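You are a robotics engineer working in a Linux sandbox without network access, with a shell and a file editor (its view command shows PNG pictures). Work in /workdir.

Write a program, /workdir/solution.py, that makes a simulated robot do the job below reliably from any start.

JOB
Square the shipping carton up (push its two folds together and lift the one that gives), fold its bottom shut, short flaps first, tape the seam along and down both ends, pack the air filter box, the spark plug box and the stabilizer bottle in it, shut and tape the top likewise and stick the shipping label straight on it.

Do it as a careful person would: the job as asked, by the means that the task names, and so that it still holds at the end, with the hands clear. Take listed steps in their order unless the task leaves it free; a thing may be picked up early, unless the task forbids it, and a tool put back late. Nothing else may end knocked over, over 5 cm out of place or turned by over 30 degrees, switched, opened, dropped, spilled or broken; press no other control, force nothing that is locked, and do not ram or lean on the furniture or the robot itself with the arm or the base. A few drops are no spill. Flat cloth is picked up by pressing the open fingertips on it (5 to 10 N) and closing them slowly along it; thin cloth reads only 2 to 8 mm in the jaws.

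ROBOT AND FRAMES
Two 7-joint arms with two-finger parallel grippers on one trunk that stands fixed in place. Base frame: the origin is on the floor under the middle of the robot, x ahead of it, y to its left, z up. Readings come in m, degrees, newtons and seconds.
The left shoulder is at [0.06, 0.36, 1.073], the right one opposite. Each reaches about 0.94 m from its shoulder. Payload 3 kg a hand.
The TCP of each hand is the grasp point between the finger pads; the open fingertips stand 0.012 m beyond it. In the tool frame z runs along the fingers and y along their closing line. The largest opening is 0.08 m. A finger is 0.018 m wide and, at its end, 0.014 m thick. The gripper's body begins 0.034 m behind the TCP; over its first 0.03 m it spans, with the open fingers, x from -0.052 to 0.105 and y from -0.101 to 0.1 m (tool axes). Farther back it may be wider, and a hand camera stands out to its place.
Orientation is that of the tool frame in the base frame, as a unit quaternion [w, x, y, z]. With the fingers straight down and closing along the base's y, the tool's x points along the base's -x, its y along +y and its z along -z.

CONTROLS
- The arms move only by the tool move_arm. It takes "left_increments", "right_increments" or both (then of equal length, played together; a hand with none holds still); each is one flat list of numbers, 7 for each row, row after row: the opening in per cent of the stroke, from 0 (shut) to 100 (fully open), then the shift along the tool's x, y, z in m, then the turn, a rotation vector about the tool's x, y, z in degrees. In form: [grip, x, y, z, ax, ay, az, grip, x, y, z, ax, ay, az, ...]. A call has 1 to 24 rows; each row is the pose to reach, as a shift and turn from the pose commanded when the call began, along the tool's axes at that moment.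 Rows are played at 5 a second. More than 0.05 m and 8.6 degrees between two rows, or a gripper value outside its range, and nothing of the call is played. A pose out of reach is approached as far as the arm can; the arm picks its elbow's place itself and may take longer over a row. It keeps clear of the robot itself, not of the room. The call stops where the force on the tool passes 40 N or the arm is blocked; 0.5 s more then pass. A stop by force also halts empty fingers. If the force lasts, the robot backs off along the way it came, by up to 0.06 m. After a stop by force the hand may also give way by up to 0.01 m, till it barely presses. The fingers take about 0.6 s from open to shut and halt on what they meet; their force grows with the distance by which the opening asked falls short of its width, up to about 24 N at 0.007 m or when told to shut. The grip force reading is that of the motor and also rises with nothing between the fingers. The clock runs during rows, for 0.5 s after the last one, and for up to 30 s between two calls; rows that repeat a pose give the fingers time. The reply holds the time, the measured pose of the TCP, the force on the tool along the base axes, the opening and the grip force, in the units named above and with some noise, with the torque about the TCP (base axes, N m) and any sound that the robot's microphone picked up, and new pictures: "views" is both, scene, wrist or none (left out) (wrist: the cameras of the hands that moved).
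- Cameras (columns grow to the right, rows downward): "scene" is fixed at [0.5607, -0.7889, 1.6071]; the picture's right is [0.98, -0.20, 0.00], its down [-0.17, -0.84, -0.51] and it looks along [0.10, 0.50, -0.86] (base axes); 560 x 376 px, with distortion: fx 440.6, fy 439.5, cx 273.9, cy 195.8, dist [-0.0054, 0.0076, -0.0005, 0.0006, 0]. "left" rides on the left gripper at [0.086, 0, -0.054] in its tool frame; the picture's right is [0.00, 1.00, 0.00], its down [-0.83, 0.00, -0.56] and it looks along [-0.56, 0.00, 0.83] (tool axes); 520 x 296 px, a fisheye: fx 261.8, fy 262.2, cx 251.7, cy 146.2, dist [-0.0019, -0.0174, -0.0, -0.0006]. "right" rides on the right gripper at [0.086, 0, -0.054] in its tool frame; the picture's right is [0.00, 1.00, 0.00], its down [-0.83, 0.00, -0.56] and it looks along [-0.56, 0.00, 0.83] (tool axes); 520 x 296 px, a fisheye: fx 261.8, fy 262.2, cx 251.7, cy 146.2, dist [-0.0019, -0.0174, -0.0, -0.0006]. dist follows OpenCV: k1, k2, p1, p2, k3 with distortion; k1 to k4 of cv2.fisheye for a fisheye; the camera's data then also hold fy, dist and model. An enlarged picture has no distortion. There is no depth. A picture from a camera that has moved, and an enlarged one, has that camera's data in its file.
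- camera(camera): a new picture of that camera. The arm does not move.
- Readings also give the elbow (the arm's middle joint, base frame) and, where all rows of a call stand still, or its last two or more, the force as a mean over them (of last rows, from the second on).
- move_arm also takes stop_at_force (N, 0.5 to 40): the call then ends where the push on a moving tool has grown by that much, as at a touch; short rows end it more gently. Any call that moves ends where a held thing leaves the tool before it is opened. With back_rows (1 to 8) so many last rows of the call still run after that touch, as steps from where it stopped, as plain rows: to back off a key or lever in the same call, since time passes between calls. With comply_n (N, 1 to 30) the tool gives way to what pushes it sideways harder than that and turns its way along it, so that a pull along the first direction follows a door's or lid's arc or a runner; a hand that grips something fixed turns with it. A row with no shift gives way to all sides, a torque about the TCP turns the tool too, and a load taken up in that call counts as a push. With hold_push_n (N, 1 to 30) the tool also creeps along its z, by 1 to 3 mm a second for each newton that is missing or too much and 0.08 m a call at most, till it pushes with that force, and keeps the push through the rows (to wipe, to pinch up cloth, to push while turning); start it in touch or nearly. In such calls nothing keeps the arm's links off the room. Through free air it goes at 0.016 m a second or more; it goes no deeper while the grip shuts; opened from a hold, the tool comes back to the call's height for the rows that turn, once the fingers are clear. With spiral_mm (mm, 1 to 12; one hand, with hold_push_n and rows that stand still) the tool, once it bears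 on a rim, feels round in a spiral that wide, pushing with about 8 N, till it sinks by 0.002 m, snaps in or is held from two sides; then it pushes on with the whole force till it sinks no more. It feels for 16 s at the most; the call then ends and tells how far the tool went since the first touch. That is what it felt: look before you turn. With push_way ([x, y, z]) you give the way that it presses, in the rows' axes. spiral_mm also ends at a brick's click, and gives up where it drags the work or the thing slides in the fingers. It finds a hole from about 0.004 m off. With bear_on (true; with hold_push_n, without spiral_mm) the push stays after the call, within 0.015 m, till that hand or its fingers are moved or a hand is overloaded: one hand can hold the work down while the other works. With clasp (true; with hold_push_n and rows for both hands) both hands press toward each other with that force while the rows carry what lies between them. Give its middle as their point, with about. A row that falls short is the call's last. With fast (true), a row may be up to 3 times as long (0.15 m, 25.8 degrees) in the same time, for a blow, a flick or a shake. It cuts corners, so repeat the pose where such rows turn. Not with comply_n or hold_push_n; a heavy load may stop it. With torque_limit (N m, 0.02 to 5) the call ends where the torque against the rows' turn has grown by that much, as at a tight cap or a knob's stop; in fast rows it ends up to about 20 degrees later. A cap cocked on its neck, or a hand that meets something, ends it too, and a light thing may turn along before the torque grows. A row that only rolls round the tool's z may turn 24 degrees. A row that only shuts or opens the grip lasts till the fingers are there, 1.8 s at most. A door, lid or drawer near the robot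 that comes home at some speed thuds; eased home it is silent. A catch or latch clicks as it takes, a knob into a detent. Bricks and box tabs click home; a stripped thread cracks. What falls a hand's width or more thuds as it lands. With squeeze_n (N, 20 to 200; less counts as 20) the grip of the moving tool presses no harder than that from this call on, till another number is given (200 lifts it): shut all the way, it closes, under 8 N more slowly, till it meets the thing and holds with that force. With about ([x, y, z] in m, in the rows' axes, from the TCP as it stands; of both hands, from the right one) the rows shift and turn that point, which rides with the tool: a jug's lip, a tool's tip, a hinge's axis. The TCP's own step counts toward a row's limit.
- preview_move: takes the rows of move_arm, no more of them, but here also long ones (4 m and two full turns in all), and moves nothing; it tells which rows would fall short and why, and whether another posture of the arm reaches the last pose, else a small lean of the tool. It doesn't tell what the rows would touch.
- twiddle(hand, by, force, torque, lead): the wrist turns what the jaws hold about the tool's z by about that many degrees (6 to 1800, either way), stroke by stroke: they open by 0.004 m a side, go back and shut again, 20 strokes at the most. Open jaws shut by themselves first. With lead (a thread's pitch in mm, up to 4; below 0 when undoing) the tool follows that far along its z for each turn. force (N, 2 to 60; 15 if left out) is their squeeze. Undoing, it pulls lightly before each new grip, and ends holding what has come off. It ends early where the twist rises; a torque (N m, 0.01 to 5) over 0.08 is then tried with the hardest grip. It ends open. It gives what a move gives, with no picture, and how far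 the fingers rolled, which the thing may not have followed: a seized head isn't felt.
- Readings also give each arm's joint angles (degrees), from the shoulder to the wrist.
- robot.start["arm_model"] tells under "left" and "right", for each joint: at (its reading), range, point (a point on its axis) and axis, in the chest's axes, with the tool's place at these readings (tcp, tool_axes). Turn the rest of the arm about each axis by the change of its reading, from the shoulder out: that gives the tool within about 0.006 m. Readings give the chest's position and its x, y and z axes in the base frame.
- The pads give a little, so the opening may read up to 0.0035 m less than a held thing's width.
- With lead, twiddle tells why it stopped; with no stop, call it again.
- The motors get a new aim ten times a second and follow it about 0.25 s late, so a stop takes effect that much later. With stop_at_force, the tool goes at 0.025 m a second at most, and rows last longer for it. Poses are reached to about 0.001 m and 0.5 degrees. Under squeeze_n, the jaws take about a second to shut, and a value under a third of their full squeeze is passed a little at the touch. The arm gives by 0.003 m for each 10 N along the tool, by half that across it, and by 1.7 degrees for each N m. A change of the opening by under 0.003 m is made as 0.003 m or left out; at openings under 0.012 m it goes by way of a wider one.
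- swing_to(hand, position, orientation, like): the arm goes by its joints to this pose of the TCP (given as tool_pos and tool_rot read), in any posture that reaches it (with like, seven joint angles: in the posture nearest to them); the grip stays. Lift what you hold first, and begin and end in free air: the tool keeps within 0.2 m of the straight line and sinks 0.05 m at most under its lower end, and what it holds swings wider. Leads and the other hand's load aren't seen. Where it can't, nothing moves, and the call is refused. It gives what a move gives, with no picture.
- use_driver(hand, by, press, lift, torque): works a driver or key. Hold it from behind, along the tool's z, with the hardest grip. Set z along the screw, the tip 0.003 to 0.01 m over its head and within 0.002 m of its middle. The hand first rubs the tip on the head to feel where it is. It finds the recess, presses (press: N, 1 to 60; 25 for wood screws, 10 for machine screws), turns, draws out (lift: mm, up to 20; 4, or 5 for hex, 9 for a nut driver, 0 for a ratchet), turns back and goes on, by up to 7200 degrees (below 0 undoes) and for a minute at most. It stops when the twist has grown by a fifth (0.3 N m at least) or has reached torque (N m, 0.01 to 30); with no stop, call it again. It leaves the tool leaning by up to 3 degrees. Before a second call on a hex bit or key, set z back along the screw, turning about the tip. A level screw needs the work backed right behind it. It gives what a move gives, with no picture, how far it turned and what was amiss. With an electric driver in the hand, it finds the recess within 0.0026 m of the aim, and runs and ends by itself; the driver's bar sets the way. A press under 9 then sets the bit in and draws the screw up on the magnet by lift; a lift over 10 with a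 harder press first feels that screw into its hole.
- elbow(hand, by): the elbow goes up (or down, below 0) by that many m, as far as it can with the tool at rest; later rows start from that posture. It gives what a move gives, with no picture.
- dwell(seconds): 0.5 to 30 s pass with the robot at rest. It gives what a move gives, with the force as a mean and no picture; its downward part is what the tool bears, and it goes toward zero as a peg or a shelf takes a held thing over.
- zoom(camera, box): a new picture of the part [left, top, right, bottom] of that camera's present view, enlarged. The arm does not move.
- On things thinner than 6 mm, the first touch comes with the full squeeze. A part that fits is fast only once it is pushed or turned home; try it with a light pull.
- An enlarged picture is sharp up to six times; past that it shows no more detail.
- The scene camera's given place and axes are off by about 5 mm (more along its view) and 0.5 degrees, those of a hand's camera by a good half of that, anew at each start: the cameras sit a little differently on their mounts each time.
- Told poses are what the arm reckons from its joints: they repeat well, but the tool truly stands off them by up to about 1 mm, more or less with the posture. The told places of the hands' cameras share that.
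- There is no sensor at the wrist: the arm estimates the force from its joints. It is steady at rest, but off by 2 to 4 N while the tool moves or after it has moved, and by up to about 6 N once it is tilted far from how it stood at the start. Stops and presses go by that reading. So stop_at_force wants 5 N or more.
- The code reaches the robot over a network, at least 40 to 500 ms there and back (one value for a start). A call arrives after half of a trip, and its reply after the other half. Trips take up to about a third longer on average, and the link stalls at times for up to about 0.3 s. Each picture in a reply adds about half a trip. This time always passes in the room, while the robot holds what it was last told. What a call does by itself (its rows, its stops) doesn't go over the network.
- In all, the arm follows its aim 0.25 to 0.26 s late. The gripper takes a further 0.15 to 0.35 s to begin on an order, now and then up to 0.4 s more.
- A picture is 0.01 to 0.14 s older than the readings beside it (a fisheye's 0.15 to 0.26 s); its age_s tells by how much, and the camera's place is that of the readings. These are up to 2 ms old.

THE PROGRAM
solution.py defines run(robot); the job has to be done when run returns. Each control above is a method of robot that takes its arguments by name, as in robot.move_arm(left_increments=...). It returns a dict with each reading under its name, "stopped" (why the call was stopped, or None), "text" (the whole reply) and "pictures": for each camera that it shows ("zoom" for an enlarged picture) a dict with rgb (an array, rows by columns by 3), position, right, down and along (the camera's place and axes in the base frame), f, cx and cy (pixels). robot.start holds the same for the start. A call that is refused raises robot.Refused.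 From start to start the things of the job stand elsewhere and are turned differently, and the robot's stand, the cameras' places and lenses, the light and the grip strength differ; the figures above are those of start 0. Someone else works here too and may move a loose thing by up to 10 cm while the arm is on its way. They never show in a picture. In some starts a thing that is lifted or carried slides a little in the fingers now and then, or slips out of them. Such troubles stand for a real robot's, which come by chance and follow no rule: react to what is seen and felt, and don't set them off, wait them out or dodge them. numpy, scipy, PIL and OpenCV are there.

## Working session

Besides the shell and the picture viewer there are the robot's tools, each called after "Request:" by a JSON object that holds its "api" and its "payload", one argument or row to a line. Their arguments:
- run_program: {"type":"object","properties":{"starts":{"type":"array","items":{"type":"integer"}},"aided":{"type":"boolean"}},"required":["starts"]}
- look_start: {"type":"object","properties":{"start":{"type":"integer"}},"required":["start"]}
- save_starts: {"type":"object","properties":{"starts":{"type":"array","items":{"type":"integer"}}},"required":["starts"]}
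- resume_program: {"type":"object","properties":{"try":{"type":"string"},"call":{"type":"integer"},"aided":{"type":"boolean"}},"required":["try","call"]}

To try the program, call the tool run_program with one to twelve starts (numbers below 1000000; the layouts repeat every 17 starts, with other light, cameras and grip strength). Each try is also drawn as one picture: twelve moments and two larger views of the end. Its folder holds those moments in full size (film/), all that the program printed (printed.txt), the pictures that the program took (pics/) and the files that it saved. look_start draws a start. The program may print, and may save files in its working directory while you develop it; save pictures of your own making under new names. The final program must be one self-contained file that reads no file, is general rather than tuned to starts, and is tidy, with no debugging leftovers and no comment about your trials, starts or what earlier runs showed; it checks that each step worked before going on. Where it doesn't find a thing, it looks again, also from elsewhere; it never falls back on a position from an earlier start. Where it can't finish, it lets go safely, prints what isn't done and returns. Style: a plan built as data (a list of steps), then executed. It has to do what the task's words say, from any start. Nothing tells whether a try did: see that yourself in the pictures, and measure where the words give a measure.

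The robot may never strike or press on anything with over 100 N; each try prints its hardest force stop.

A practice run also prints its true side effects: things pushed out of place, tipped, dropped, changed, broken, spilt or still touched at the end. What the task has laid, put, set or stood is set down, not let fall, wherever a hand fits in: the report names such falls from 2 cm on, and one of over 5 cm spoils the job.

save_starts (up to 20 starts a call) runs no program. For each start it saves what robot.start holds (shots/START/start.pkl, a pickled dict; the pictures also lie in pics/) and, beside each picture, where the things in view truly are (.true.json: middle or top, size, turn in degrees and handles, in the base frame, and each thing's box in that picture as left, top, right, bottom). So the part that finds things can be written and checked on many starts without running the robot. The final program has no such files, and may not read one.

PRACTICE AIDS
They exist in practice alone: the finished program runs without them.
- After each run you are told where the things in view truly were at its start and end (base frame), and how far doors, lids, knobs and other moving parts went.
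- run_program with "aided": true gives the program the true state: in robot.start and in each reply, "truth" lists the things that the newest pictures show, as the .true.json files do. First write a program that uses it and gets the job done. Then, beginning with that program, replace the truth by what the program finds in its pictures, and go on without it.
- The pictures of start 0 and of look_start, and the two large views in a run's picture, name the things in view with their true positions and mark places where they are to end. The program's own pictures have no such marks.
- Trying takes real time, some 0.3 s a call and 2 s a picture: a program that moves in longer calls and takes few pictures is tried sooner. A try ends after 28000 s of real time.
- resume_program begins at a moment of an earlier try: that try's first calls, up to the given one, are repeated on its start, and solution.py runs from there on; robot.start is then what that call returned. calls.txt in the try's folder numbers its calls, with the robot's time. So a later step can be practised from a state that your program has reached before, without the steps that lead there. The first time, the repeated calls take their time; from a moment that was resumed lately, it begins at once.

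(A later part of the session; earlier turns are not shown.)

```bash
cd /workdir; cat src/k_job.py
```

```text
# ---------------------------------------------------------------- taking hold of things

# The hand's pose in the frame of the thing, with the opening to come with; the width between the jaws;
# and whether the thing can be packed with this grasp.
Grasp = namedtuple("Grasp", "pose width packs", defaults=[False])
# How to move a good: the hand, its grasp, the good at its new place, and the points that all this takes up.
Relay = namedtuple("Relay", "hand grasp place room")
GENTLE, FIRM = 20, 200


def grasps(thing):
    """The ways to take a good from above, the best first."""
    body, top = thing.solids()[0], thing.skin()[:, 2].max()
    flat = [k for k in range(3) if abs(body.R[2, k]) < 0.5]
    if body.round and flat == [0, 1]:
        lines = [(heading(turn), 0.025, top, 0) for turn in range(0, 180, 20)]
    else:
        lines = [(body.R[:, k], 2 * body.half[j], top - 0.012 if body.round else top + 0.002, body.half[k] - 0.018)
                 for k, j in (flat, flat[::-1]) if body.half[j] < 0.035 and not (body.round and j == 2)]
    ways = itertools.product((0, 14, -14), (0, 0.9, -0.9), (PACKING_LEAN, 0, -16, 32, 45), (0.024, 0.012), lines, (1, -1))
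    return [Grasp(relative(thing.pose, Pose(at_height(body.c, z - abs(roll) * 0.0001) + share * slack * line,
                                            rot(line, roll) @ aim(-blend(Z, -sign * line, lean), sign * line),
                                            grip_for(width + spare))),
                  width, lean == PACKING_LEAN and not share and not roll and top < TABLE + 0.085)
            for roll, share, lean, spare, (line, width, z, slack), sign in ways if slack > 0 or not (share or roll)]


def seen_gun_grasp(view, hand_pose):
    """How the hand holds the gun, which may have slid or turned in the jaws, by where a picture shows its roller."""
    def underside(grasp):
        gun = compose(hand_pose, inverse(grasp))
        return [block(gun.p + gun.R @ (ROLLER + 0.003 * X), gun.R, 0.0043, 0.002, TAPE / 2)]

    candidates = [Pose(GUN_GRASP.p - slide * X, rot(Y, turn) @ GUN_GRASP.R, 0)
                  for slide in np.arange(-0.015, 0.0155, 0.0015) for turn in np.arange(-8, 8.1, 0.5)]
    contrast, best = max((view.stands_out(underside(grasp), orange)[0], i) for i, grasp in enumerate(candidates))
    require(contrast > 0.35, "the tape gun has turned in the jaws")
    return candidates[best]


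def elbow_room(thing, grasp):
    """The points that the hand takes up as it comes down to a grasp."""
    points = placed(hand_shape(grasp.pose.grip), compose(thing.pose, grasp.pose))
    return np.vstack([points, points + 0.04 * Z])


# ---------------------------------------------------------------- the job

class Packer:
    """Carries out the steps of the plan."""

    def __init__(self, robot):
        self.rig = Rig(robot)
        self.bench = Bench(self.rig)
        self.places, self.held, self.guesses = {}, {}, ()
        self.flat, self.open_carton, self.label, self.fixed, self.passes = None, None, None, np.inf, 0
        first_packing = next(i for i, step in enumerate(PLAN) if step.action is Packer.pack)
        self.sweeps = {step: None for step in PLAN[:first_packing + 1] if step.strokes}

    def work(self, plan):
        for i, step in enumerate(plan):
            if not self.accomplish(step):
                with contextlib.suppress(Trouble):
                    self.recover()
                print("Not done:", "; ".join(step.goal for step in plan[i:]))
                return
        print("Done.")

    def accomplish(self, step):
        """Whether a step could be done, at the first attempt or a later one."""
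        for attempt in range(ATTEMPTS):
            try:
                if attempt:
                    self.recover()
                step.action(self, step)
            except Trouble as trouble:
                print(f"Trouble with '{step.goal}': {trouble}")
            else:
                if step.action is not Packer.pack:
                    self.sweeps.pop(step, None)
                self.guesses = ()
                return True
        return False

    def survey(self, _):
        self.bench.survey()
        self.flat = self.bench.carton

    def choose_places(self):
        """Choose where the carton is to stand for each step, unless the feeder and the gun are where they were."""
        fixed = np.vstack([self.bench.things[name].skin() for name in (FEEDER, GUN)])
        if np.abs(fixed - self.fixed).max() < 0.02:
            return
        steps = [step for step in PLAN if step.strokes]
        carton, self.fixed, self.open_carton = self.flat, fixed, None
        for i, step in enumerate(steps):
            if step.strokes is carrying:
                last = next((j for j in range(i + 1, len(steps)) if steps[j].strokes is carrying), len(steps))
                self.places[step] = Station(self.bench, carton, steps[i:last + 1]).best_place()
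            to = self.outcome(step, carton)
            if step in self.sweeps:
                self.sweeps[step] = sweep(step.strokes(carton, to), carton, to)
            if step.action is Packer.pack:
                self.open_carton = to
            carton = to

    def arrange(self, _):
        """Put the goods by, out of the carton's way and within reach, until they are packed."""
        self.choose_places()
        for name in GOODS:
            if not self.later_grasp(self.bench.things[name], HANDS, GOODS, 0.003):
                self.move_good(name)
        for name in self.near(np.vstack(list(self.sweeps.values())), 0.018):
            self.move_good(name)

    def outcome(self, step, carton):
        """How the carton should be after a step."""
        return carton.posed(self.places[step].c, self.places[step].M) if step in self.places else step.after(carton)

    # ---- loose things

    def has_room(self, hand, thing, grasp, boxes, spare=0.0):
        pose, points = compose(thing.pose, grasp.pose), elbow_room(thing, grasp)
        return (self.rig.arms[hand].stretch(pose.p, pose.R[:, 2]) < STRETCH - 0.005 - spare
                and points[:, 2].min() > TABLE + 0.004 and clearance(points, boxes) > 0.005 + spare)

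    def reaches(self, hand, thing, grasp, boxes, spare=0.0):
        pose = compose(thing.pose, grasp.pose)
        return self.rig.best_ease(hand, [shifted(pose, 0.07 * Z), pose], boxes) > 9 + 500 * spare

    def later_grasp(self, thing, hands, absent=(), spare=0.0):
        """A grasp for when the carton stands open: the right hand's to pack a good, or the left's to hand it over."""
        boxes = self.bench.solids(thing.name, *absent) + self.open_carton.bulk()
        return next((grasp for hand in hands[::-1] for grasp in grasps(thing) if (grasp.packs or hand == "left")
                     and all(test(hand, thing, grasp, boxes, spare) for test in (self.has_room, self.reaches))), None)

    def relay(self, name, hands, keep_clear, *absent):
        """How to move a good to a free place from which one of the hands can take it later, if there is any."""
        thing, front, shoulder = self.bench.things[name], self.bench.front, self.rig.arms["right"].shoulder
        others = self.bench.solids(name, *absent)
        boxes = others + self.bench.carton.bulk()
        ways = [(hand, grasp) for grasp in grasps(thing) for hand in HANDS if self.has_room(hand, thing, grasp, boxes)]
        reached = functools.cache(lambda i: self.reaches(ways[i][0], thing, ways[i][1], boxes))
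        places = [thing.moved(x - thing.c[0], y - thing.c[1], turn)
                  for x in np.arange(front + 0.03, 0.89, 0.025) for y in np.arange(-0.5, 0.23, 0.025)
                  for turn in ((0, 45, -45, 90, -90) if name != BOTTLE else (0, 90, -90))]
        places.sort(key=lambda place: np.linalg.norm(place.c - thing.c) + angle_between(place.M, thing.M) / 900
                    + 4 * max(np.linalg.norm((place.c - shoulder)[:2]) - 0.76, 0))
        for place in places if any(map(reached, range(len(ways)))) else ():
            points = np.vstack([rim(solid) for solid in place.solids()])
            if (points[:, 0].min() > front + 0.01 and clearance(points, others) > 0.03
                    and clearance(keep_clear, place.solids()) > 0.025
                    and (later := self.later_grasp(place, hands, absent, 0.008))):
                for i, (hand, grasp) in enumerate(ways):
                    if self.has_room(hand, place, grasp, boxes) and reached(i) and self.reaches(hand, place, grasp, boxes):
                        return Relay(hand, grasp, place, np.vstack([points, elbow_room(thing, grasp),
                                                                    elbow_room(place, grasp), elbow_room(place, later)]))
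        return None

    def move_good(self, name, hands=HANDS, wanted=(), staying=()):
        """Move a good out of the way and off the wanted points; where others hem it in, move those first."""
        keep_clear, staying = np.vstack([*self.sweeps.values(), *wanted]), (name, *staying)
        loose = [good for good in GOODS if good not in staying]
        choices = [(hands, ()), (hands, loose)] if wanted or len(hands) == 1 else [(HANDS[1:], ()), (hands, ()), (hands, loose)]
        relay = next(filter(None, (self.relay(name, hands, keep_clear, *absent) for hands, absent in choices)), None)
        require(relay, f"the {name} cannot be moved")
        for good in self.near(relay.room, 0.005, *staying):
            self.move_good(good, HANDS, (*wanted, relay.room), staying)
        self.take(relay.hand, name, relay.grasp)
        self.put(relay.hand, shifted(compose(relay.place.pose, relay.grasp.pose), 0.0005 * Z))
        self.bench.review([self.bench.view(relay.hand)])

    def near(self, points, margin, *without):
        """The goods that lie near some points."""
        things = self.bench.things
        return (name for name in GOODS
                if name in things and name not in without and clearance(points, things[name].solids()) < margin)

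    def make_room(self, points, margin):
        for name in self.near(points, margin):
            self.move_good(name, HANDS, [points])

    def take(self, hand, name, grasp, lift=0.06):
        rig, bench = self.rig, self.bench
        planned = compose(bench.things[name].pose, grasp.pose)
        bench.go(hand, shifted(planned, 0.07 * Z), [planned])
        bench.doubted.add(name)
        require(bench.confirm(name, [bench.view(hand)]), f"the {name} is not where it was")
        pose = compose(bench.things[name].pose, grasp.pose)
        rig.move(**{hand: [shifted(pose, 0.06 * Z), shifted(pose, 0.025 * Z)]}, hold=0)
        require(not rig.move(**{hand: pose}, step=0.005, stop_at_force=9), f"the hand met something at the {name}")
        rig.set_grip(hand, 0, squeeze_n=GENTLE if name in GOODS else FIRM)
        require(abs(rig.gap(hand) + 0.0015 - grasp.width) < 0.005, f"the {name} is not between the jaws")
        bench.doubted.remove(name)
        thing = bench.things.pop(name)
        self.held[hand] = thing, grasp
        rig.load[hand] = (thing.skin() - pose.p) @ pose.R
        rig.move(**{hand: shifted(rig.told[hand], lift * Z)}, step=0.012)

    def put(self, hand, pose, above=0.03, rise=0.07, early=1.0):
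        """Set down what a hand holds, with the hand at a pose and opening to that pose's grip."""
        rig, shut = self.rig, gripping(pose, 0)
        if above:
            self.bench.go(hand, shifted(shut, above * Z), [shut])
            rig.move(**{hand: shifted(shut, 0.018 * Z)}, hold=0)
        rig.move(**{hand: shut}, step=0.005, stop_at_force=6)
        require(rig.told[hand].p[2] < pose.p[2] + early, "something is in the way")
        rig.set_grip(hand, pose.grip)
        self.drop_from_mind(hand)
        rig.move(**{hand: shifted(rig.told[hand], rise * Z)}, hold=2)

    def drop_from_mind(self, hand):
        """Note that a hand no longer holds its thing, which is thought to be where it was let go."""
        thing, grasp = self.held.pop(hand)
        self.rig.load[hand] = np.zeros((0, 3))
        there = compose(self.rig.told[hand], inverse(grasp.pose))
        turn = bearing((there.R @ thing.M.T)[:, 0])
        self.bench.things[thing.name] = thing.moved(*(there.p - thing.c)[:2], turn)
        self.bench.doubted.add(thing.name)

    def pack(self, step):
        bench, name = self.bench, step.subject
        if name not in bench.packed:
            self.get_ready(step)
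            self.open_carton = bench.carton
            if not (grasp := self.later_grasp(bench.things[name], ["right"])):
                self.move_good(name, ["right"])
                grasp = self.later_grasp(bench.things[name], ["right"])
            require(grasp, f"the {name} cannot be taken up")
            taken_at = compose(bench.things[name].pose, grasp.pose).p[2]
            self.take("right", name, grasp)
            pose = lowering(bench.carton, self.slot(name), taken_at)
            self.put("right", gripping(pose, grip_for(grasp.width + 0.014)), 0.18, 0.18, 0.02)
            bench.review([bench.view("right")])
        require(name in bench.packed, f"the {name} is not in the carton")

    def slot(self, name):
        """Where to let a good go; the bottle needs the floor and goes where it is farthest from the boxes."""
        carton, slot = self.bench.carton, SLOTS[name]
        boxes = [solid for good in self.bench.packed.values() for solid in good.solids()]
        alongs = np.arange(-0.019, 0.0195, 0.002) if name == BOTTLE else [slot.along]
        return slot._replace(along=max(alongs, key=lambda along: clearance(
            at_height(carton.c + along * carton.a, FLOOR + 0.01), boxes) - 0.1 * abs(along - slot.along)))

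    # ---- the carton

    def play(self, strokes):
        rig, lift = self.rig, dict.fromkeys(HANDS, 0.0)
        for stroke in strokes:
            paths = {hand: [shifted(pose, lift[hand] * Z) for pose in path] for hand, path in zip(HANDS, stroke) if path}
            options = dict(squeeze_n=FIRM, **({"stop_at_force": stroke.limit} if stroke.limit else {}))
            require(not rig.move(**paths, step=stroke.step, turn=stroke.turn, hold=stroke.hold, **options), "the flaps jam")
            for hand in paths if stroke.gauge else ():
                lift[hand] = np.clip(placed(fingers(60), rig.pose(hand))[:, 2].min() - TABLE, -0.002, 0.002)

    def perform(self, strokes):
        """Take the hands to where some strokes begin, and play them."""
        paths = {hand: path_of(hand, strokes) for hand in HANDS if path_of(hand, strokes)}
        if len(paths) == 2:
            self.bench.go_both(paths)
        else:
            (hand, path), = paths.items()
            self.bench.go(hand, path[0], path)
        self.play(strokes[1:])

    def get_ready(self, step):
        """See to it that what a step builds on still holds, and that the carton stands where the step is done."""
        self.choose_places()
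        earlier = PLAN[:PLAN.index(step)][::-1]
        if step.needs:
            self.handle(next(other for other in earlier if other.strokes is step.needs))
        if step.strokes is not carrying and (self.bench.carton.skew < 12 or step.strokes is not squaring):
            placing = next(other for other in earlier if other.strokes is carrying)
            if not placing.done(self.bench.carton, self.outcome(placing, self.bench.carton), 2):
                self.handle(placing)

    def handle(self, step):
        """Carry the carton, or work on it where it stands."""
        bench = self.bench
        if not step.done(bench.carton, self.outcome(step, bench.carton)):
            self.get_ready(step)
            carton, to = bench.carton, self.outcome(step, bench.carton)
            strokes = step.strokes(carton, to)
            self.make_room(sweep(strokes, carton, to), 0.006)
            self.guesses = to, carton
            self.perform(strokes)
            bench.look(to, carton)
            require(step.done(bench.carton, to), f"could not {step.goal}")

    # ---- taping

    def feel(self, pose, way, force, most, give):
        """Move the right hand on from a pose in small steps till it pushes so hard; gives where it first touched."""
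        rig, gone = self.rig, 0.0
        rig.move(right=pose, step=0.006, hold=3)
        idle = rig.force("right")
        while (push := (idle - rig.force("right")) @ way) < force:
            require(gone < most, "the tape gun does not meet the carton")
            gone += 0.003 if push < 1.5 else 0.0015
            rig.move(right=shifted(pose, gone * way), hold=3)
        return gone - push * give

    def run_tape(self, carton):
        """With the gun in the right hand: up the far wall, along the seam, down the near wall, and cut.

        True if the tape was heard to run on both walls and not to break before the cut.
        """
        rig, grasp = self.rig, GUN_GRASP

        def gun(along, height, tilt):
            return compose(rolling(carton, along, height, tilt), grasp)

        self.perform(straddling(carton))
        carton = self.bench.carton = carton.folded(LONG, 90)
        rig.travel("right", gun(-0.14, 0.03, -10), self.bench.obstacles(), path_of("right", taping(carton, carton)))
        grasp = seen_gun_grasp(self.bench.view("left"), rig.pose("right"))
        rig.move(right=[gun(-0.14, 0.03, -10), gun(-0.14, -0.042, -10)], turn=4)
        rig.listen()
        wall = -0.131 + self.feel(gun(-0.131, -0.042, -10), -carton.a, 5, 0.025, 0)
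        rig.move(right=gun(wall, -0.022, -10), step=0.004)
        sounds = [rig.listen()]
        rig.move(right=[gun(wall, 0.004, -10), gun(wall + 0.004, 0.015, -10)], step=0.004, hold=0)
        grasp = shifted(grasp, (self.feel(gun(-0.098, 0.016, -10), -Z, 8, 0.025, 0.00036) - 0.006) * X)
        rig.move(right=compose(pressing(carton, 0, -10, 11), grasp), step=0.005)
        over, straddle = holding_down(carton, -0.02), rig.told["left"]
        rig.move(left=[shifted(straddle, 0.03 * Z), gripping(shifted(straddle, 0.04 * Z + 0.07 * carton.n), 100),
                       shifted(over, 0.04 * Z + 0.06 * carton.n), over])
        rig.move(left=holding_down(carton, 0.014), step=0.005)
        rig.move(right=[compose(pressing(carton, *at), grasp) for at in ((0.06, -10, 11), (0.1, -15, 10), (0.107, -15, 8))]
                 + [gun(0.118, 0.01, -25), gun(0.129, 0.006, -45), gun(0.131, -0.014, -60)], step=0.006, turn=3)
        wall = 0.133 - self.feel(gun(0.133, -0.028, -60), carton.a, 4.5, 0.02, 0)
        sounds.append(rig.listen())
        rig.move(right=gun(wall, -0.046, -60), step=0.004)
        sounds.append(rig.listen())
        for tilt in (-48, -42, -38, -34):
            rig.move(right=gun(wall, -0.046, tilt), step=0.004, turn=3, hold=2)
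            if "snap" in rig.listen():
                break
        rig.move(right=[gun(0.15, -0.032, -45), gun(0.15, 0.05, -45)])
        rig.move(left=[over, shifted(over, 0.06 * Z + 0.06 * carton.n)])
        return all("rip" in sound and "snap" not in sound for sound in sounds)

    def slide_gun(self, to):
        """Pull or push the gun over the table by the end of its handle."""
        grasp = Grasp(Pose(GUN_GRASP.p - 0.085 * X, aim(-blend(Z, -X, 20), -X), 70), 0.022)
        self.take("right", GUN, grasp, 0)
        pose = compose(to.pose, grasp.pose)
        self.rig.move(right=gripping(pose, 0), step=0.01, turn=3)
        self.put("right", pose, 0)

    def tape(self, step):
        bench, arm = self.bench, self.rig.arms["right"]
        self.get_ready(step)
        grasp = Grasp(gripping(GUN_GRASP, 70), 0.022)
        home = near = bench.things[GUN]
        while arm.stretch(compose(near.pose, grasp.pose).p, near.M @ grasp.pose.R[:, 2]) > STRETCH - 0.01:
            near = near.moved(*0.01 * unit((arm.shoulder - near.c)[:2]), 0)
        if near is not home:
            self.slide_gun(near)
        self.take("right", GUN, grasp)
        self.guesses = bench.carton.folded(range(4), 90), bench.carton
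        unbroken = self.run_tape(bench.carton)
        self.put("right", shifted(compose(near.pose, grasp.pose), 0.001 * Z), 0.04)
        if near is not home:
            self.slide_gun(home)
        views = bench.look(self.guesses[0])
        taped, self.passes = is_taped(views, bench.carton), self.passes + 1
        if not taped:
            bench.carton = bench.carton.folded(LONG, 45)
        require(taped and (unbroken or self.passes > 2), "the tape does not run from wall to wall")
        bench.carton, self.passes = step.after(bench.carton), 0

    # ---- the label

    def peel_label(self):
        """Pinch the label's free end with the left hand and draw it off the feeder."""
        rig, bench = self.rig, self.bench
        bench.unwatched.discard(FEEDER)
        bench.seek(FEEDER)
        feeder = bench.things[FEEDER]
        ahead = feeder.M[:, 0]
        pinch = Pose(feeder.c - 0.049 * ahead + 0.009 * Z, aim(blend(ahead, -Z, 32), -feeder.M[:, 1]), 40)
        self.make_room(np.vstack([placed(hand_shape(40), shifted(pinch, -back * ahead)) for back in (0, 0.05)]), 0.006)
        bench.go("left", shifted(pinch, -0.05 * ahead), [pinch])
        require(not rig.move(left=pinch, step=0.005, stop_at_force=9), "the hand met something at the feeder")
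        rig.set_grip("left", 0, squeeze_n=FIRM)
        bench.unwatched.add(FEEDER)
        rig.move(left=[shifted(rig.told["left"], up * Z - back * ahead) for up, back in ((0.05, 0.025), (0.1, 0.1))], step=0.007)

    def lay_label(self, _):
        rig, bench = self.rig, self.bench
        if FEEDER in bench.unwatched and not len(rig.load["left"]) and self.laid_label():
            return
        if not len(rig.load["left"]):
            self.peel_label()
            rig.load["left"] = HANGING_LABEL
        carton = bench.carton
        path = laying(carton)
        bench.go("left", path[0], path)
        rig.move(left=path, step=0.005, turn=3, hold=4)
        rig.load["left"] = np.zeros((0, 3))
        loose = gripping(shifted(path[-1], 0.003 * blend(Z, carton.a, 46)), 10)
        rig.move(left=loose, hold=5)
        rig.move(left=shifted(loose, -0.04 * blend(carton.a, -Z, 20)), step=0.005)
        require(self.laid_label(), "the label is not on the carton")

    def laid_label(self):
        """The label on the carton's top, if it is seen there."""
        views = self.bench.look(self.bench.carton)
        carton = self.bench.carton
        places = [label_place(carton) + along * carton.a - across * carton.n for along in (0, -0.05, 0.05) for across in (0, 0.05)]
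        likeness, self.label = find(LABEL, views, places, carton.c[2] + OUTER[2])
        return likeness > SURE_OF_THING

    def press_label(self, _):
        """Press the label down bit by bit with both fingertips, and see that it lies straight."""
        rig, label = self.rig, self.label
        R = level(wrap(bearing(label.M[:, 0]), 180)) @ DOWN
        press = [Pose(label.c + along * R[:, 0] + (FINGERTIP[2] + up) * Z, R, 40)
                 for along in 0.017 * np.array([0, 1, 2, 3, -1, -2, -3]) for up in (0.007, -0.004, -0.004, -0.004, 0.007)]
        self.bench.go("right", shifted(press[0], 0.01 * Z), press)
        rig.move(right=press, step=0.006)
        require(self.laid_label() and abs(wrap(bearing(self.label.M[:, 0]) - self.bench.carton.yaw, 180)) < 8,
                "the label does not lie straight")

    def withdraw(self, _):
        for hand in HANDS:
            self.bench.park(hand)

    def recover(self):
        """Get the hands clear after trouble, and look at the table again."""
        rig, bench = self.rig, self.bench
        if rig.load["left"] is HANGING_LABEL and rig.gap("left") > 0.0001:
            rig.settle("left")
            return
        for hand in HANDS:
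            rig.settle(hand)
            pose = rig.told[hand]
            if hand in self.held and rig.gap(hand) < self.held[hand][1].width - 0.008:
                self.drop_from_mind(hand)
            if hand not in self.held:
                rig.load[hand] = np.zeros((0, 3))
            if hand not in self.held and pose.p[2] < TABLE + 0.29:
                pose = gripping(pose, max(pose.grip, grip_for(rig.gap(hand) + 0.02)))
                rig.move(**{hand: pose}, hold=4)
                rig.move(**{hand: [backed(pose, 0.04), shifted(backed(pose, 0.04), 0.04 * Z)]}, step=0.01)
        for hand, (thing, grasp) in list(self.held.items()):
            rig.move(**{hand: shifted(rig.told[hand], 0.08 * Z)}, step=0.01)
            self.put(hand, shifted(compose(thing.pose, grasp.pose), 0.001 * Z))
        if bench.carton:
            bench.look(bench.carton, *self.guesses)


# ---------------------------------------------------------------- the plan

# For the steps with the carton: their strokes, the carton after them, the test that they are done,
# and the strokes of an earlier step whose work has to hold.
Step = namedtuple("Step", "goal action strokes after done needs subject", defaults=[None] * 5)
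LYING, ACROSS, ALONG, TOPPLED = frame(-Y, Z), level(-90), level(0), frame(-Z, -Y)


def is_at(carton, to, slack=1):
    return np.linalg.norm(carton.c - to.c) < 0.012 * slack and angle_between(carton.M, to.M) < 4 * slack


def carry(goal, stance, needs=None):
    return Step(goal, Packer.handle, carrying, lambda carton: carton.posed(carton.c, stance), is_at, needs)


def fold(goal, strokes, which, angle, least, most, needs=None):
    return Step(goal, Packer.handle, strokes, lambda carton: carton.folded(which, angle),
                lambda carton, _: all(least <= carton.flaps[k] <= most for k in which), needs)


def closing(end):
    return [fold(f"fold the short {end} flaps in", creasing_short, SHORT, 88, 83, 110),
            carry(f"turn the carton to fold the long {end} flaps", ALONG),
            fold(f"fold the long {end} flaps over them", creasing_long, LONG, 45, 30, 100),
            Step(f"tape the {end} seam", Packer.tape, taping,
                 lambda carton: carton.folded(range(4), 90).reversed() if end == "bottom" else carton.folded(range(4), 90))]


PLAN = [
    Step("look the table over", Packer.survey),
    Step("clear a place to work", Packer.arrange),
    carry("lay the flat carton straight", LYING),
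    Step("square the carton up", Packer.handle, squaring, squared,
         lambda carton, _: abs(carton.skew - 90) < 5 or carton.u[2] > 0.9),
    carry("stand it bottom up", ACROSS, squaring),
    *closing("bottom"),
    carry("tip it on one end", TOPPLED),
    carry("stand it on its bottom", ACROSS),
    fold("spread the short top flaps", spreading_short, SHORT, -43, -90, -25),
    carry("turn the carton for packing", ALONG),
    fold("spread the long top flaps", spreading_long, LONG, -47, -90, -36),
    *(Step(f"pack the {name}", Packer.pack, packing, lambda carton: carton, subject=name) for name in GOODS),
    fold("raise the long top flaps", raising_long, LONG, -15, -28, 8),
    carry("turn the carton to fold the short top flaps", ACROSS),
    *closing("top"),
    Step("lay the label on the top", Packer.lay_label, labelling, lambda carton: carton),
    Step("press the label down", Packer.press_label),
    Step("take the hands away", Packer.withdraw)]
ATTEMPTS = 5


def run(robot):
    Packer(robot).work(PLAN)
```

```bash
cd /workdir; cat src/a_base.py src/c_arm.py src/d_carton.py
```

```text
"""Set up a shipping carton, pack it, tape it shut and label it, with two arms."""
import contextlib
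import copy
import functools
import heapq
import itertools
from collections import namedtuple

import cv2
import numpy as np
from scipy.spatial.transform import Rotation

X, Y, Z = np.eye(3)
HANDS = ("left", "right")
OTHER = dict(zip(HANDS, HANDS[::-1]))
TABLE = 0.74


class Trouble(Exception):
    """A step did not go as it should."""


def require(condition, complaint):
    if not condition:
        raise Trouble(complaint)


# ---------------------------------------------------------------- geometry

Pose = namedtuple("Pose", "p R grip", defaults=[None])
Box = namedtuple("Box", "c R half round", defaults=[False])


def unit(v):
    return np.asarray(v, float) / np.linalg.norm(v)


def cos_sin(degrees):
    return np.cos(np.radians(degrees)), np.sin(np.radians(degrees))


def blend(u, v, degrees):
    """The direction u, leant toward v by so many degrees."""
    c, s = cos_sin(degrees)
    return u * c + v * s


def heading(degrees):
    return blend(X, Y, degrees)


def bearing(v):
    return float(np.degrees(np.arctan2(v[1], v[0])))


def wrap(degrees, period=360):
    return (degrees + period / 2) % period - period / 2


def from_vector(v):
    return cv2.Rodrigues(np.asarray(v, float))[0]


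def to_vector(R):
    return Rotation.from_matrix(R).as_rotvec()


def rot(axis, degrees):
    return from_vector(unit(axis) * np.radians(degrees))


def angle_between(A, B):
    return float(np.degrees(np.arccos(np.clip((np.trace(A.T @ B) - 1) / 2, -1, 1))))


def aim(z, x):
    """The tool frame with the fingers along z and the camera on the side of x."""
    z = unit(z)
    x = unit(x - z * (x @ z))
    return frame(x, cross(z, x))


def level(yaw):
    return frame(heading(yaw), heading(yaw + 90))


def shifted(pose, by):
    return pose._replace(p=pose.p + by)


def backed(pose, distance):
    return shifted(pose, -distance * pose.R[:, 2])


def gripping(pose, grip):
    return pose._replace(grip=grip)


def compose(base, pose):
    """A pose that is given in the frame `base`, in the room's frame."""
    return Pose(base.p + base.R @ pose.p, base.R @ pose.R, pose.grip)


def relative(base, pose):
    """A pose in the room, in the frame `base`."""
    return Pose((pose.p - base.p) @ base.R, base.R.T @ pose.R, pose.grip)


def inverse(pose):
    return Pose(-pose.p @ pose.R, pose.R.T)


def cross(u, v):
    return np.array([u[1] * v[2] - u[2] * v[1], u[2] * v[0] - u[0] * v[2], u[0] * v[1] - u[1] * v[0]])


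def frame(x, y):
    return np.array([x, y, cross(x, y)]).T


def block(c, R, *half):
    return Box(np.asarray(c, float), R, np.array(half))


def drum(c, R, radius, half_height):
    """A cylinder about the third axis of R."""
    return Box(np.asarray(c, float), R, np.array([radius, radius, half_height]), True)


def skin(box):
    """The corners of a box, or points round the rims of a cylinder."""
    rim = [heading(turn) for turn in range(0, 360, 30)] if box.round else [X + Y, X - Y, Y - X, -X - Y]
    return box.c + (np.vstack([rim - Z, rim + Z]) * box.half) @ box.R.T


def at_height(p, z):
    return np.array([p[0], p[1], z])


def distance_to(box, points):
    """Signed distance of each point from a box."""
    d = np.abs((points - box.c) @ box.R)
    if box.round:
        d = np.stack([np.hypot(d[..., 0], d[..., 1]), d[..., 2]], -1) - box.half[1:]
    else:
        d = d - box.half
    return np.linalg.norm(np.maximum(d, 0), axis=-1) + np.minimum(d.max(-1), 0)


DOWN = aim(-Z, -X)


# ---------------------------------------------------------------- the arms

class Arm:
    """Kinematics of one arm, to foresee whether it can follow a path."""

    def __init__(self, start, hand):
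        model = start["arm_model"][hand]
        chest = np.array(start["chest position"])
        self.zero = np.array(model["at"], float)
        self.low, self.high = np.array(model["range"], float).T
        self.points = np.array(model["point"]) + chest
        self.axes = np.array([unit(a) for a in model["axis"]])
        self.tcp = np.array(model["tcp"]) + chest
        self.tool = np.array(model["tool_axes"]).T
        self.shoulder = self.points[1]

    def forward(self, q):
        R, t, points, axes = np.eye(3), np.zeros(3), [], []
        for p, a, turn in zip(self.points, self.axes, np.radians(q - self.zero)):
            points.append(R @ p + t)
            axes.append(R @ a)
            R = R @ from_vector(a * turn)
            t = points[-1] - R @ p
        return R @ self.tcp + t, R @ self.tool, np.array(points), np.array(axes)

    def solve(self, pose, q, rounds=20):
        """Joint angles for a pose, reached from q, and how far they miss it."""
        middle, half = (self.high + self.low) / 2, (self.high - self.low) / 2
        for i in range(rounds + 1):
            p, R, points, axes = self.forward(q)
            miss = np.r_[pose.p - p, 0.3 * cv2.Rodrigues(pose.R @ R.T)[0].ravel()]
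            if i == rounds or (i > 2 and miss @ miss < 1e-7):
                return q, np.linalg.norm(miss)
            J = np.vstack([np.cross(axes, p - points).T, 0.3 * axes.T])
            u = (q - middle) / half
            weighted = J.T / (1 + (25 * np.maximum(np.abs(u) - 0.8, 0)) ** 2)[:, None]
            solver = weighted @ np.linalg.inv(J @ weighted + 1e-4 * np.eye(6))
            away = -0.15 * u ** 7
            step = solver @ (miss - J @ away) + away
            step *= min(1, 0.25 / (np.abs(step).max() + 1e-9))
            q = np.clip(q + np.degrees(step), self.low + 1, self.high - 1)

    def stretch(self, places, directions):
        """The least distance from shoulder to wrist with the tool at these places, pointing these ways."""
        way = self.shoulder - places + 0.21 * directions
        along = (way * directions).sum(-1)
        return np.hypot(np.sqrt((way ** 2).sum(-1) - along ** 2) - 0.088, along)

    def room(self, q):
        """Degrees left to the nearest joint limit or to the outstretched elbow."""
        return min((q - self.low).min(), (self.high - q).min(), q[3] - 35)

    def follow(self, poses, q):
        """The postures along a path, or None where the arm would fall short."""
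        postures = []
        for pose in poses:
            q, miss = self.solve(pose, q)
            if miss > 0.002:
                return None
            postures.append(q)
        return postures

    def postures(self, pose):
        """Some different ways to stand at a pose, with the elbow up."""
        found = []
        azimuth = bearing(pose.p - self.shoulder)
        for swivel, roll in itertools.product((0, 50, -50), (-150, -45, 60)):
            seed = np.array([azimuth - swivel, 45, swivel, 100, 0, 70, roll], float)
            q, miss = self.solve(pose, seed, 60)
            if miss < 0.002 and all(np.abs(q - other).max() > 15 for other in found):
                found.append(q)
        return found

    def links(self, q):
        """Centres of balls of 6 cm radius that stand for the forearm and the wrist."""
        p, R, points, _ = self.forward(q)
        return np.vstack([np.linspace(points[3], points[5], 5), p - 0.2 * R[:, 2]])


def slab(front, back, pitch):
    """Points on the skin between two rectangles, each (x0, x1, y0, y1, z)."""
    points = []
    layers = int(abs(back[4] - front[4]) / pitch) + 2
    for k, (x0, x1, y0, y1, z) in enumerate(np.linspace(front, back, layers)):
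        xs = np.linspace(x0, x1, int((x1 - x0) / pitch) + 2)
        ys = np.linspace(y0, y1, int((y1 - y0) / pitch) + 2)
        points += [(x, y, z) for x in xs for y in ys
                   if k in (0, layers - 1) or x in (x0, x1) or y in (y0, y1)]
    return np.array(points)


FINGERTIP = np.array([0.009, 0, 0.0123])
FINGER = np.vstack([
    slab((-.009, .009, 0, .014, .0123), (-.009, .009, 0, .014, -.006), 0.01),
    slab((-.009, .009, .008, .014, -.006), (-.0105, .0105, .012, .026, -.024), 0.01),
    slab((-.0105, .0105, .012, .026, -.03), (-.0105, .0105, .012, .026, -.034), 0.02)])
HOUSING = np.vstack([
    slab((-.016, .016, -.096, .096, -.034), (-.021, .021, -.102, .102, -.05), 0.017),
    slab((-.021, .021, -.102, .102, -.062), (-.027, .027, -.1, .1, -.12), 0.02),
    slab((-.052, -.028, -.022, .022, -.042), (-.052, -.028, -.022, .022, -.085), 0.02),
    slab((-.013, .013, -.013, .013, .013), (-.013, .013, -.013, .013, -.013), 0.015)
    @ rot(Y, -34).T + [.093, 0, -.065],
    np.linspace([.03, 0, -.092], [.08, 0, -.07], 5),
    [0.047 * heading(a) - h * Z for a in range(0, 360, 30) for h in (.125, .145, .17)]])


def half_gap(grip):
    return grip * 0.0004


def grip_for(gap):
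    return float(np.clip(gap / 0.0008, 0, 100))


def fingers(grip):
    finger = FINGER + half_gap(grip) * Y
    return np.vstack([finger, finger * [1, -1, 1]])


def placed(points, pose):
    return points @ pose.R.T + pose.p


def hand_shape(grip):
    return np.vstack([HOUSING, fingers(grip)])


def clearance(points, boxes):
    """The least distance of the points from the boxes."""
    points = np.reshape(points, (-1, 3))
    return min([distance_to(box, points).min() for box in boxes], default=1.0)


def between(a, b, step, turn):
    """How many rows it takes from one pose to the next."""
    rows = max(np.linalg.norm(b.p - a.p) / step, angle_between(a.R, b.R) / turn)
    return max(1, int(np.ceil(rows - 1e-3)))


def interpolate(a, b, rows):
    turn = to_vector(a.R.T @ b.R)
    return [Pose(a.p + (b.p - a.p) * f, a.R @ from_vector(turn * f), b.grip)
            for f in np.arange(1, rows + 1) / rows]


def densify(path, step=0.04, turn=10):
    dense = list(path[:1])
    for a, b in zip(path, path[1:]):
        dense += interpolate(a, b, between(a, b, step, turn))
    return dense


def tilt_and_twist(R):
    """A tool frame as a tilt out of the plumb (a rotation vector) and a twist about it."""
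    axis = np.cross(-Z, R[:, 2])
    tilt = axis / (np.linalg.norm(axis) + 1e-12) * np.arccos(np.clip(-R[2, 2], -1, 1))
    return tilt, bearing(from_vector(-tilt) @ R[:, 0])


def glide(a, b, long_way):
    """Poses from a to b with the fingers kept downward, twisting the short or the long way."""
    (tilt0, twist0), (tilt1, twist1) = tilt_and_twist(a.R), tilt_and_twist(b.R)
    twist = wrap(twist1 - twist0)
    if long_way:
        twist -= 360 * np.sign(twist)
    turn = np.hypot(twist, np.degrees(np.linalg.norm(tilt1 - tilt0)))
    rows = int(max(np.linalg.norm(b.p - a.p) / 0.04, turn / 7.5)) + 1
    return [Pose(a.p + (b.p - a.p) * f,
                 from_vector(tilt0 + (tilt1 - tilt0) * f) @ aim(-Z, heading(twist0 + twist * f)), b.grip)
            for f in np.arange(1, rows + 1) / rows]


class Rig:
    """The robot, moved by poses in the base frame."""

    def __init__(self, robot):
        self.robot = robot
        self.reading = dict(robot.start)
        self.arms = {hand: Arm(robot.start, hand) for hand in HANDS}
        self.told = {hand: self.pose(hand)._replace(grip=grip_for(self.gap(hand))) for hand in HANDS}
        self.load = {hand: np.zeros((0, 3)) for hand in HANDS}
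        self.heard = ""

    def call(self, control, **arguments):
        try:
            reply = getattr(self.robot, control)(**arguments)
        except self.robot.Refused as refusal:
            raise Trouble(f"{control} was refused: {refusal}") from None
        self.reading.update(reply)
        self.heard += "".join(line for line in reply["text"].splitlines() if line.startswith("heard"))
        return reply

    def listen(self):
        """What was heard since the last time of asking."""
        heard, self.heard = self.heard, ""
        return heard

    def pose(self, hand):
        w, x, y, z = self.reading[hand + "_tool_rot"]
        return Pose(np.array(self.reading[hand + "_tool_pos"]), Rotation.from_quat([x, y, z, w]).as_matrix())

    def force(self, hand):
        return np.array(self.reading[hand + "_ft_force"])

    def gap(self, hand):
        return self.reading[hand + "_finger_gap"]

    def joints(self, hand):
        return np.array(self.reading[hand + "_joint angles"], float)

    def miss(self, hand):
        """How far the tool stands from where it was told to, in m and in degrees."""
        told, pose = self.told[hand], self.pose(hand)
        return np.linalg.norm(pose.p - told.p), angle_between(pose.R, told.R)

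    def settle(self, hand):
        self.told[hand] = self.pose(hand)._replace(grip=self.told[hand].grip)

    def dwell(self, seconds):
        self.call("dwell", seconds=seconds)

    def play(self, rows, **options):
        """Play rows of poses; True where a touch that was asked for ended them."""
        count = len(next(iter(rows.values())))
        size = -(-count // -(-count // 24))
        for first in range(0, count, size):
            arguments = {}
            for hand, poses in rows.items():
                p, R, _ = self.told[hand]
                arguments[hand + "_increments"] = [
                    float(v) for row in poses[first:first + size]
                    for v in (row.grip, *R.T @ (row.p - p), *np.degrees(to_vector(R.T @ row.R)))]
            stopped = self.call("move_arm", views="none", **arguments, **options)["stopped"]
            short = []
            for hand, poses in rows.items():
                self.told[hand] = poses[first:first + size][-1]
                distance, angle = self.miss(hand)
                if stopped or distance > 0.03 or angle > 8:
                    self.settle(hand)
                    short.append(hand)
            if stopped and "stop_at_force" in options:
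                return True
            require(not short, f"the {' and '.join(short)} arm stopped short ({stopped or 'out of reach'})")
        return False

    def move(self, left=None, right=None, step=0.018, turn=8, hold=1, **options):
        """Move one hand or both in step through waypoints, at so many m and degrees a row."""
        paths = {hand: [path] if isinstance(path, Pose) else list(path)
                 for hand, path in zip(HANDS, (left, right)) if path is not None}
        rows = {hand: [self.told[hand]] for hand in paths}
        for i in range(max(map(len, paths.values()))):
            goals = {hand: path[min(i, len(path) - 1)] for hand, path in paths.items()}
            count = max(between(rows[hand][-1], goal, step, turn) for hand, goal in goals.items())
            for hand, goal in goals.items():
                last = rows[hand][-1]
                rows[hand] += interpolate(last, goal if goal.grip is not None else gripping(goal, last.grip), count)
        return self.play({hand: r[1:] + r[-1:] * hold for hand, r in rows.items()}, **options)

    def set_grip(self, hand, grip, **options):
        self.move(**{hand: gripping(self.told[hand], grip)}, hold=5, **options)

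    def outline(self, hand, pose):
        return placed(np.vstack([hand_shape(pose.grip), self.load[hand]]), pose)

    def other_hand(self, hand):
        """Boxes round the other hand and its wrist."""
        p, R, _ = self.told[OTHER[hand]]
        return [Box(p - 0.06 * R[:, 2], R, np.array([0.05, 0.12, 0.09])),
                Box(p - 0.07 * R[:, 2] + 0.06 * R[:, 0], R, np.array([0.07, 0.035, 0.05])),
                Box(p - 0.22 * R[:, 2], R, np.array([0.08, 0.08, 0.08]))]

    def ease(self, hand, poses, q, boxes):
        """Degrees of room that the arm keeps along poses; negative if it cannot follow them."""
        arm = self.arms[hand]
        postures = arm.follow(poses, q)
        if postures is None:
            return -1
        links = np.vstack([arm.links(q) for q in postures[::2]])
        if min(clearance(links, boxes), links[:, 2].min() - TABLE) < 0.055:
            return -1
        return min(arm.room(q) for q in postures[len(postures) // 8:])

    def best_ease(self, hand, path, boxes=()):
        """The room that the arm keeps along a path if it starts in its best posture for it."""
        return max((self.ease(hand, densify(path, 0.06, 20), q, boxes) for q in self.arms[hand].postures(path[0])),
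                   default=-1)

    def routes(self, hand, goal, boxes):
        """Free ways to a goal, up, across and down: the lowest for either sense of twist."""
        here = self.told[hand]
        boxes = boxes + self.other_hand(hand)
        ends = min(clearance(self.outline(hand, gripping(pose, goal.grip)), boxes) for pose in (here, goal))
        floor = TABLE + (0.085 if np.linalg.norm((goal.p - here.p)[:2]) > 0.05 else 0.01)
        for long_way in (False, True):
            for z in np.arange(min(here.p[2], goal.p[2]), 1.22, 0.03):
                a, b = (Pose(at_height(pose.p, max(z, pose.p[2])), pose.R, goal.grip) for pose in (here, goal))
                across = glide(a, b, long_way)
                points = np.vstack([self.outline(hand, pose) for pose in [a] + across])
                if clearance(points, boxes) > min(0.025, ends - 0.002) and points[:, 2].min() > floor:
                    yield [gripping(a, here.grip)] + across + [goal]
                    break

    def travel(self, hand, goal, boxes, then=()):
        """Go to a goal clear of the boxes, in a posture in which the arm can go on through `then`."""
        goal = goal if goal.grip is not None else gripping(goal, self.told[hand].grip)
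        after = densify([goal, *then])
        outline = self.outline(hand, goal)
        require(min(clearance(outline, boxes), outline[:, 2].min() - TABLE) > 0,
                f"there is no room for the {hand} hand at {np.round(goal.p, 2)}")
        routes = list(self.routes(hand, goal, boxes))
        best, room = None, 0
        for route in routes:
            ease = self.ease(hand, densify([self.told[hand]] + route) + after, self.joints(hand), boxes)
            if ease > room + 4 * (best is not None):
                best, room = route, ease
            if room > 12:
                break
        if room < 6:
            best = self.swing(hand, goal, after, boxes, room) or best
        require(best, f"the {hand} arm finds no way to {np.round(goal.p, 2)}")
        near = shifted(goal, min(0.14, best[-2].p[2] - goal.p[2]) * Z)
        self.move(**{hand: best[:-1] + densify([near, goal], 0.02)}, step=0.045, turn=8.4)
        distance, angle = self.miss(hand)
        if distance > 0.002 or angle > 0.8:
            self.settle(hand)
            self.move(**{hand: goal})
            require(self.miss(hand)[0] < 0.005, f"the {hand} arm does not reach {np.round(goal.p, 2)}")

    def swing(self, hand, goal, after, boxes, to_beat):
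        """Change to a better posture high over the table; gives the way from there to the goal."""
        here, arm = self.told[hand], self.arms[hand]
        inward = unit(at_height(arm.shoulder - goal.p, 0))
        high = Pose(at_height(goal.p + 0.08 * inward, max(1.1, goal.p[2])), goal.R, goal.grip)
        rest = [high, goal._replace(p=at_height(goal.p, max(1.0, goal.p[2]))), goal]
        options = sorted((self.ease(hand, densify(rest) + after, q, boxes), q.tolist()) for q in arm.postures(high))
        postures = [q for room, q in options[::-1] if room > to_beat + 2]
        if postures:
            inward = unit(at_height(arm.shoulder - here.p, 0))
            self.move(**{hand: [here._replace(p=at_height(here.p, max(1.0, here.p[2]))),
                                here._replace(p=at_height(here.p + 0.05 * inward, max(1.1, here.p[2])))]}, step=0.04)
        x, y, z, w = map(float, Rotation.from_matrix(high.R).as_quat())
        for q in postures:
            with contextlib.suppress(Trouble):
                self.call("swing_to", hand=hand, position=high.p.tolist(), orientation=[w, x, y, z], like=q)
                self.settle(hand)
                return rest
        require(not postures, f"the {hand} arm cannot change its posture")
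        return None


# ---------------------------------------------------------------- the carton

CARD = 0.0033
HALF = np.array([0.11, 0.075, 0.0505])
OUTER = HALF + [CARD, CARD, 0.0017]
FLAP, TAPE = 0.076, 0.048
HINGE, CREASE = (0.0445, HALF[2]), (0.047, HALF[2])  # short and long flaps: inner edge and middle of the fold
TUBE = HALF[2] + FLAP
FLOOR = TABLE + 2 * CARD
SHORT, LONG = (0, 1), (2, 3)


class Carton:
    """The carton.

    Its axes are a along it, n across it and u toward the end that is being worked on.  `flaps`
    and `far_flaps` hold the angles at that end and at the other one, for the sides -a, +a, -n
    and +n: 0 in line with the wall, 90 shut, below 0 bent outward.  `skew` is the angle between
    its walls: about 0 folded flat, 90 square.
    """

    def __init__(self, c, M, flaps=(0, 0, 0, 0), far_flaps=(0, 0, 0, 0), skew=90):
        self.c, self.M, self.skew = np.array(c, float), M, skew
        self.flaps, self.far_flaps = np.array(flaps, float), np.array(far_flaps, float)
        self.a, self.n, self.u = M.T
        self.pose, self.yaw = Pose(self.c, M), bearing(self.a)

    def changed(self, **changes):
        return Carton(**{**dict(c=self.c, M=self.M, flaps=self.flaps, far_flaps=self.far_flaps, skew=self.skew),
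                         **changes})

    def posed(self, c, M):
        """The same carton resting on the table over c."""
        below = OUTER[2] if (self.far_flaps if M[2, 2] > 0 else self.flaps).min() > 80 else TUBE
        height = np.abs(M[2]) @ [OUTER[0], HALF[1] * cos_sin(self.skew)[1] + CARD, below]
        return self.changed(c=at_height(c, TABLE + height), M=M)

    def moved(self, dx, dy, turn):
        return self.changed(c=self.c + [dx, dy, 0], M=level(turn) @ self.M)

    def folded(self, which, angles):
        flaps = self.flaps.copy()
        flaps[list(which)] = angles
        return self.changed(flaps=flaps)

    def reversed(self):
        """The same carton, with its other end as the one to work on."""
        order = [0, 1, 3, 2]
        return Carton(self.c, self.M * [1, -1, -1], self.far_flaps[order], self.flaps[order], 180 - self.skew)

    def outward(self, k):
        return (blend(self.a, self.n, self.skew - 90), self.n)[k // 2] * (-1, 1)[k % 2]

    def wall(self, k):
        """The middle of a wall's inner face."""
        return self.c + HALF[k // 2] * (self.a, blend(self.a, self.n, self.skew))[k // 2] * (-1, 1)[k % 2]

    def flap(self, k, angle=None, end=1):
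        """Middle of the hinge, direction from it to the free edge, and the outer face's normal."""
        if angle is None:
            angle = (self.flaps if end > 0 else self.far_flaps)[k]
        out, up = self.outward(k), end * self.u
        return self.wall(k) + HINGE[k // 2] * up, blend(up, -out, angle), blend(out, up, angle)

    def flap_panel(self, k, angle=None, end=1):
        _, along, normal = self.flap(k, angle, end)
        crease = self.wall(k) + CARD / 2 * self.outward(k) + CREASE[k // 2] * end * self.u
        return block(crease + along * FLAP / 2, frame(along, normal), FLAP / 2, CARD / 2, HALF[1 - k // 2] - 0.003)

    def solids(self):
        """Boxes for the four walls, the four flaps, the four far flaps and, if the flaps are shut, the tape on them."""
        walls = [block(self.wall(k) + CARD / 2 * self.outward(k), frame(self.u, self.outward(k)),
                       CREASE[k // 2], CARD / 2, HALF[1 - k // 2]) for k in range(4)]
        tape = [block(self.c + OUTER[2] * self.u, self.M, OUTER[0], TAPE / 2, 0.0002)] if self.is_shut() else []
        return walls + [self.flap_panel(k, end=end) for end in (1, -1) for k in range(4)] + tape

    def is_shut(self):
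        return self.flaps.min() >= 90

    def bulk(self):
        """Boxes to steer round."""
        return self.solids() + ([Box(self.c, self.M, HALF)] if self.skew > 80 else [])


def lying(c, yaw, skew):
    """The carton on its -n wall, its bottom flaps toward the robot at a yaw of -90."""
    return Carton(c, frame(heading(yaw), Z), skew=skew).posed(c, frame(heading(yaw), Z))
```

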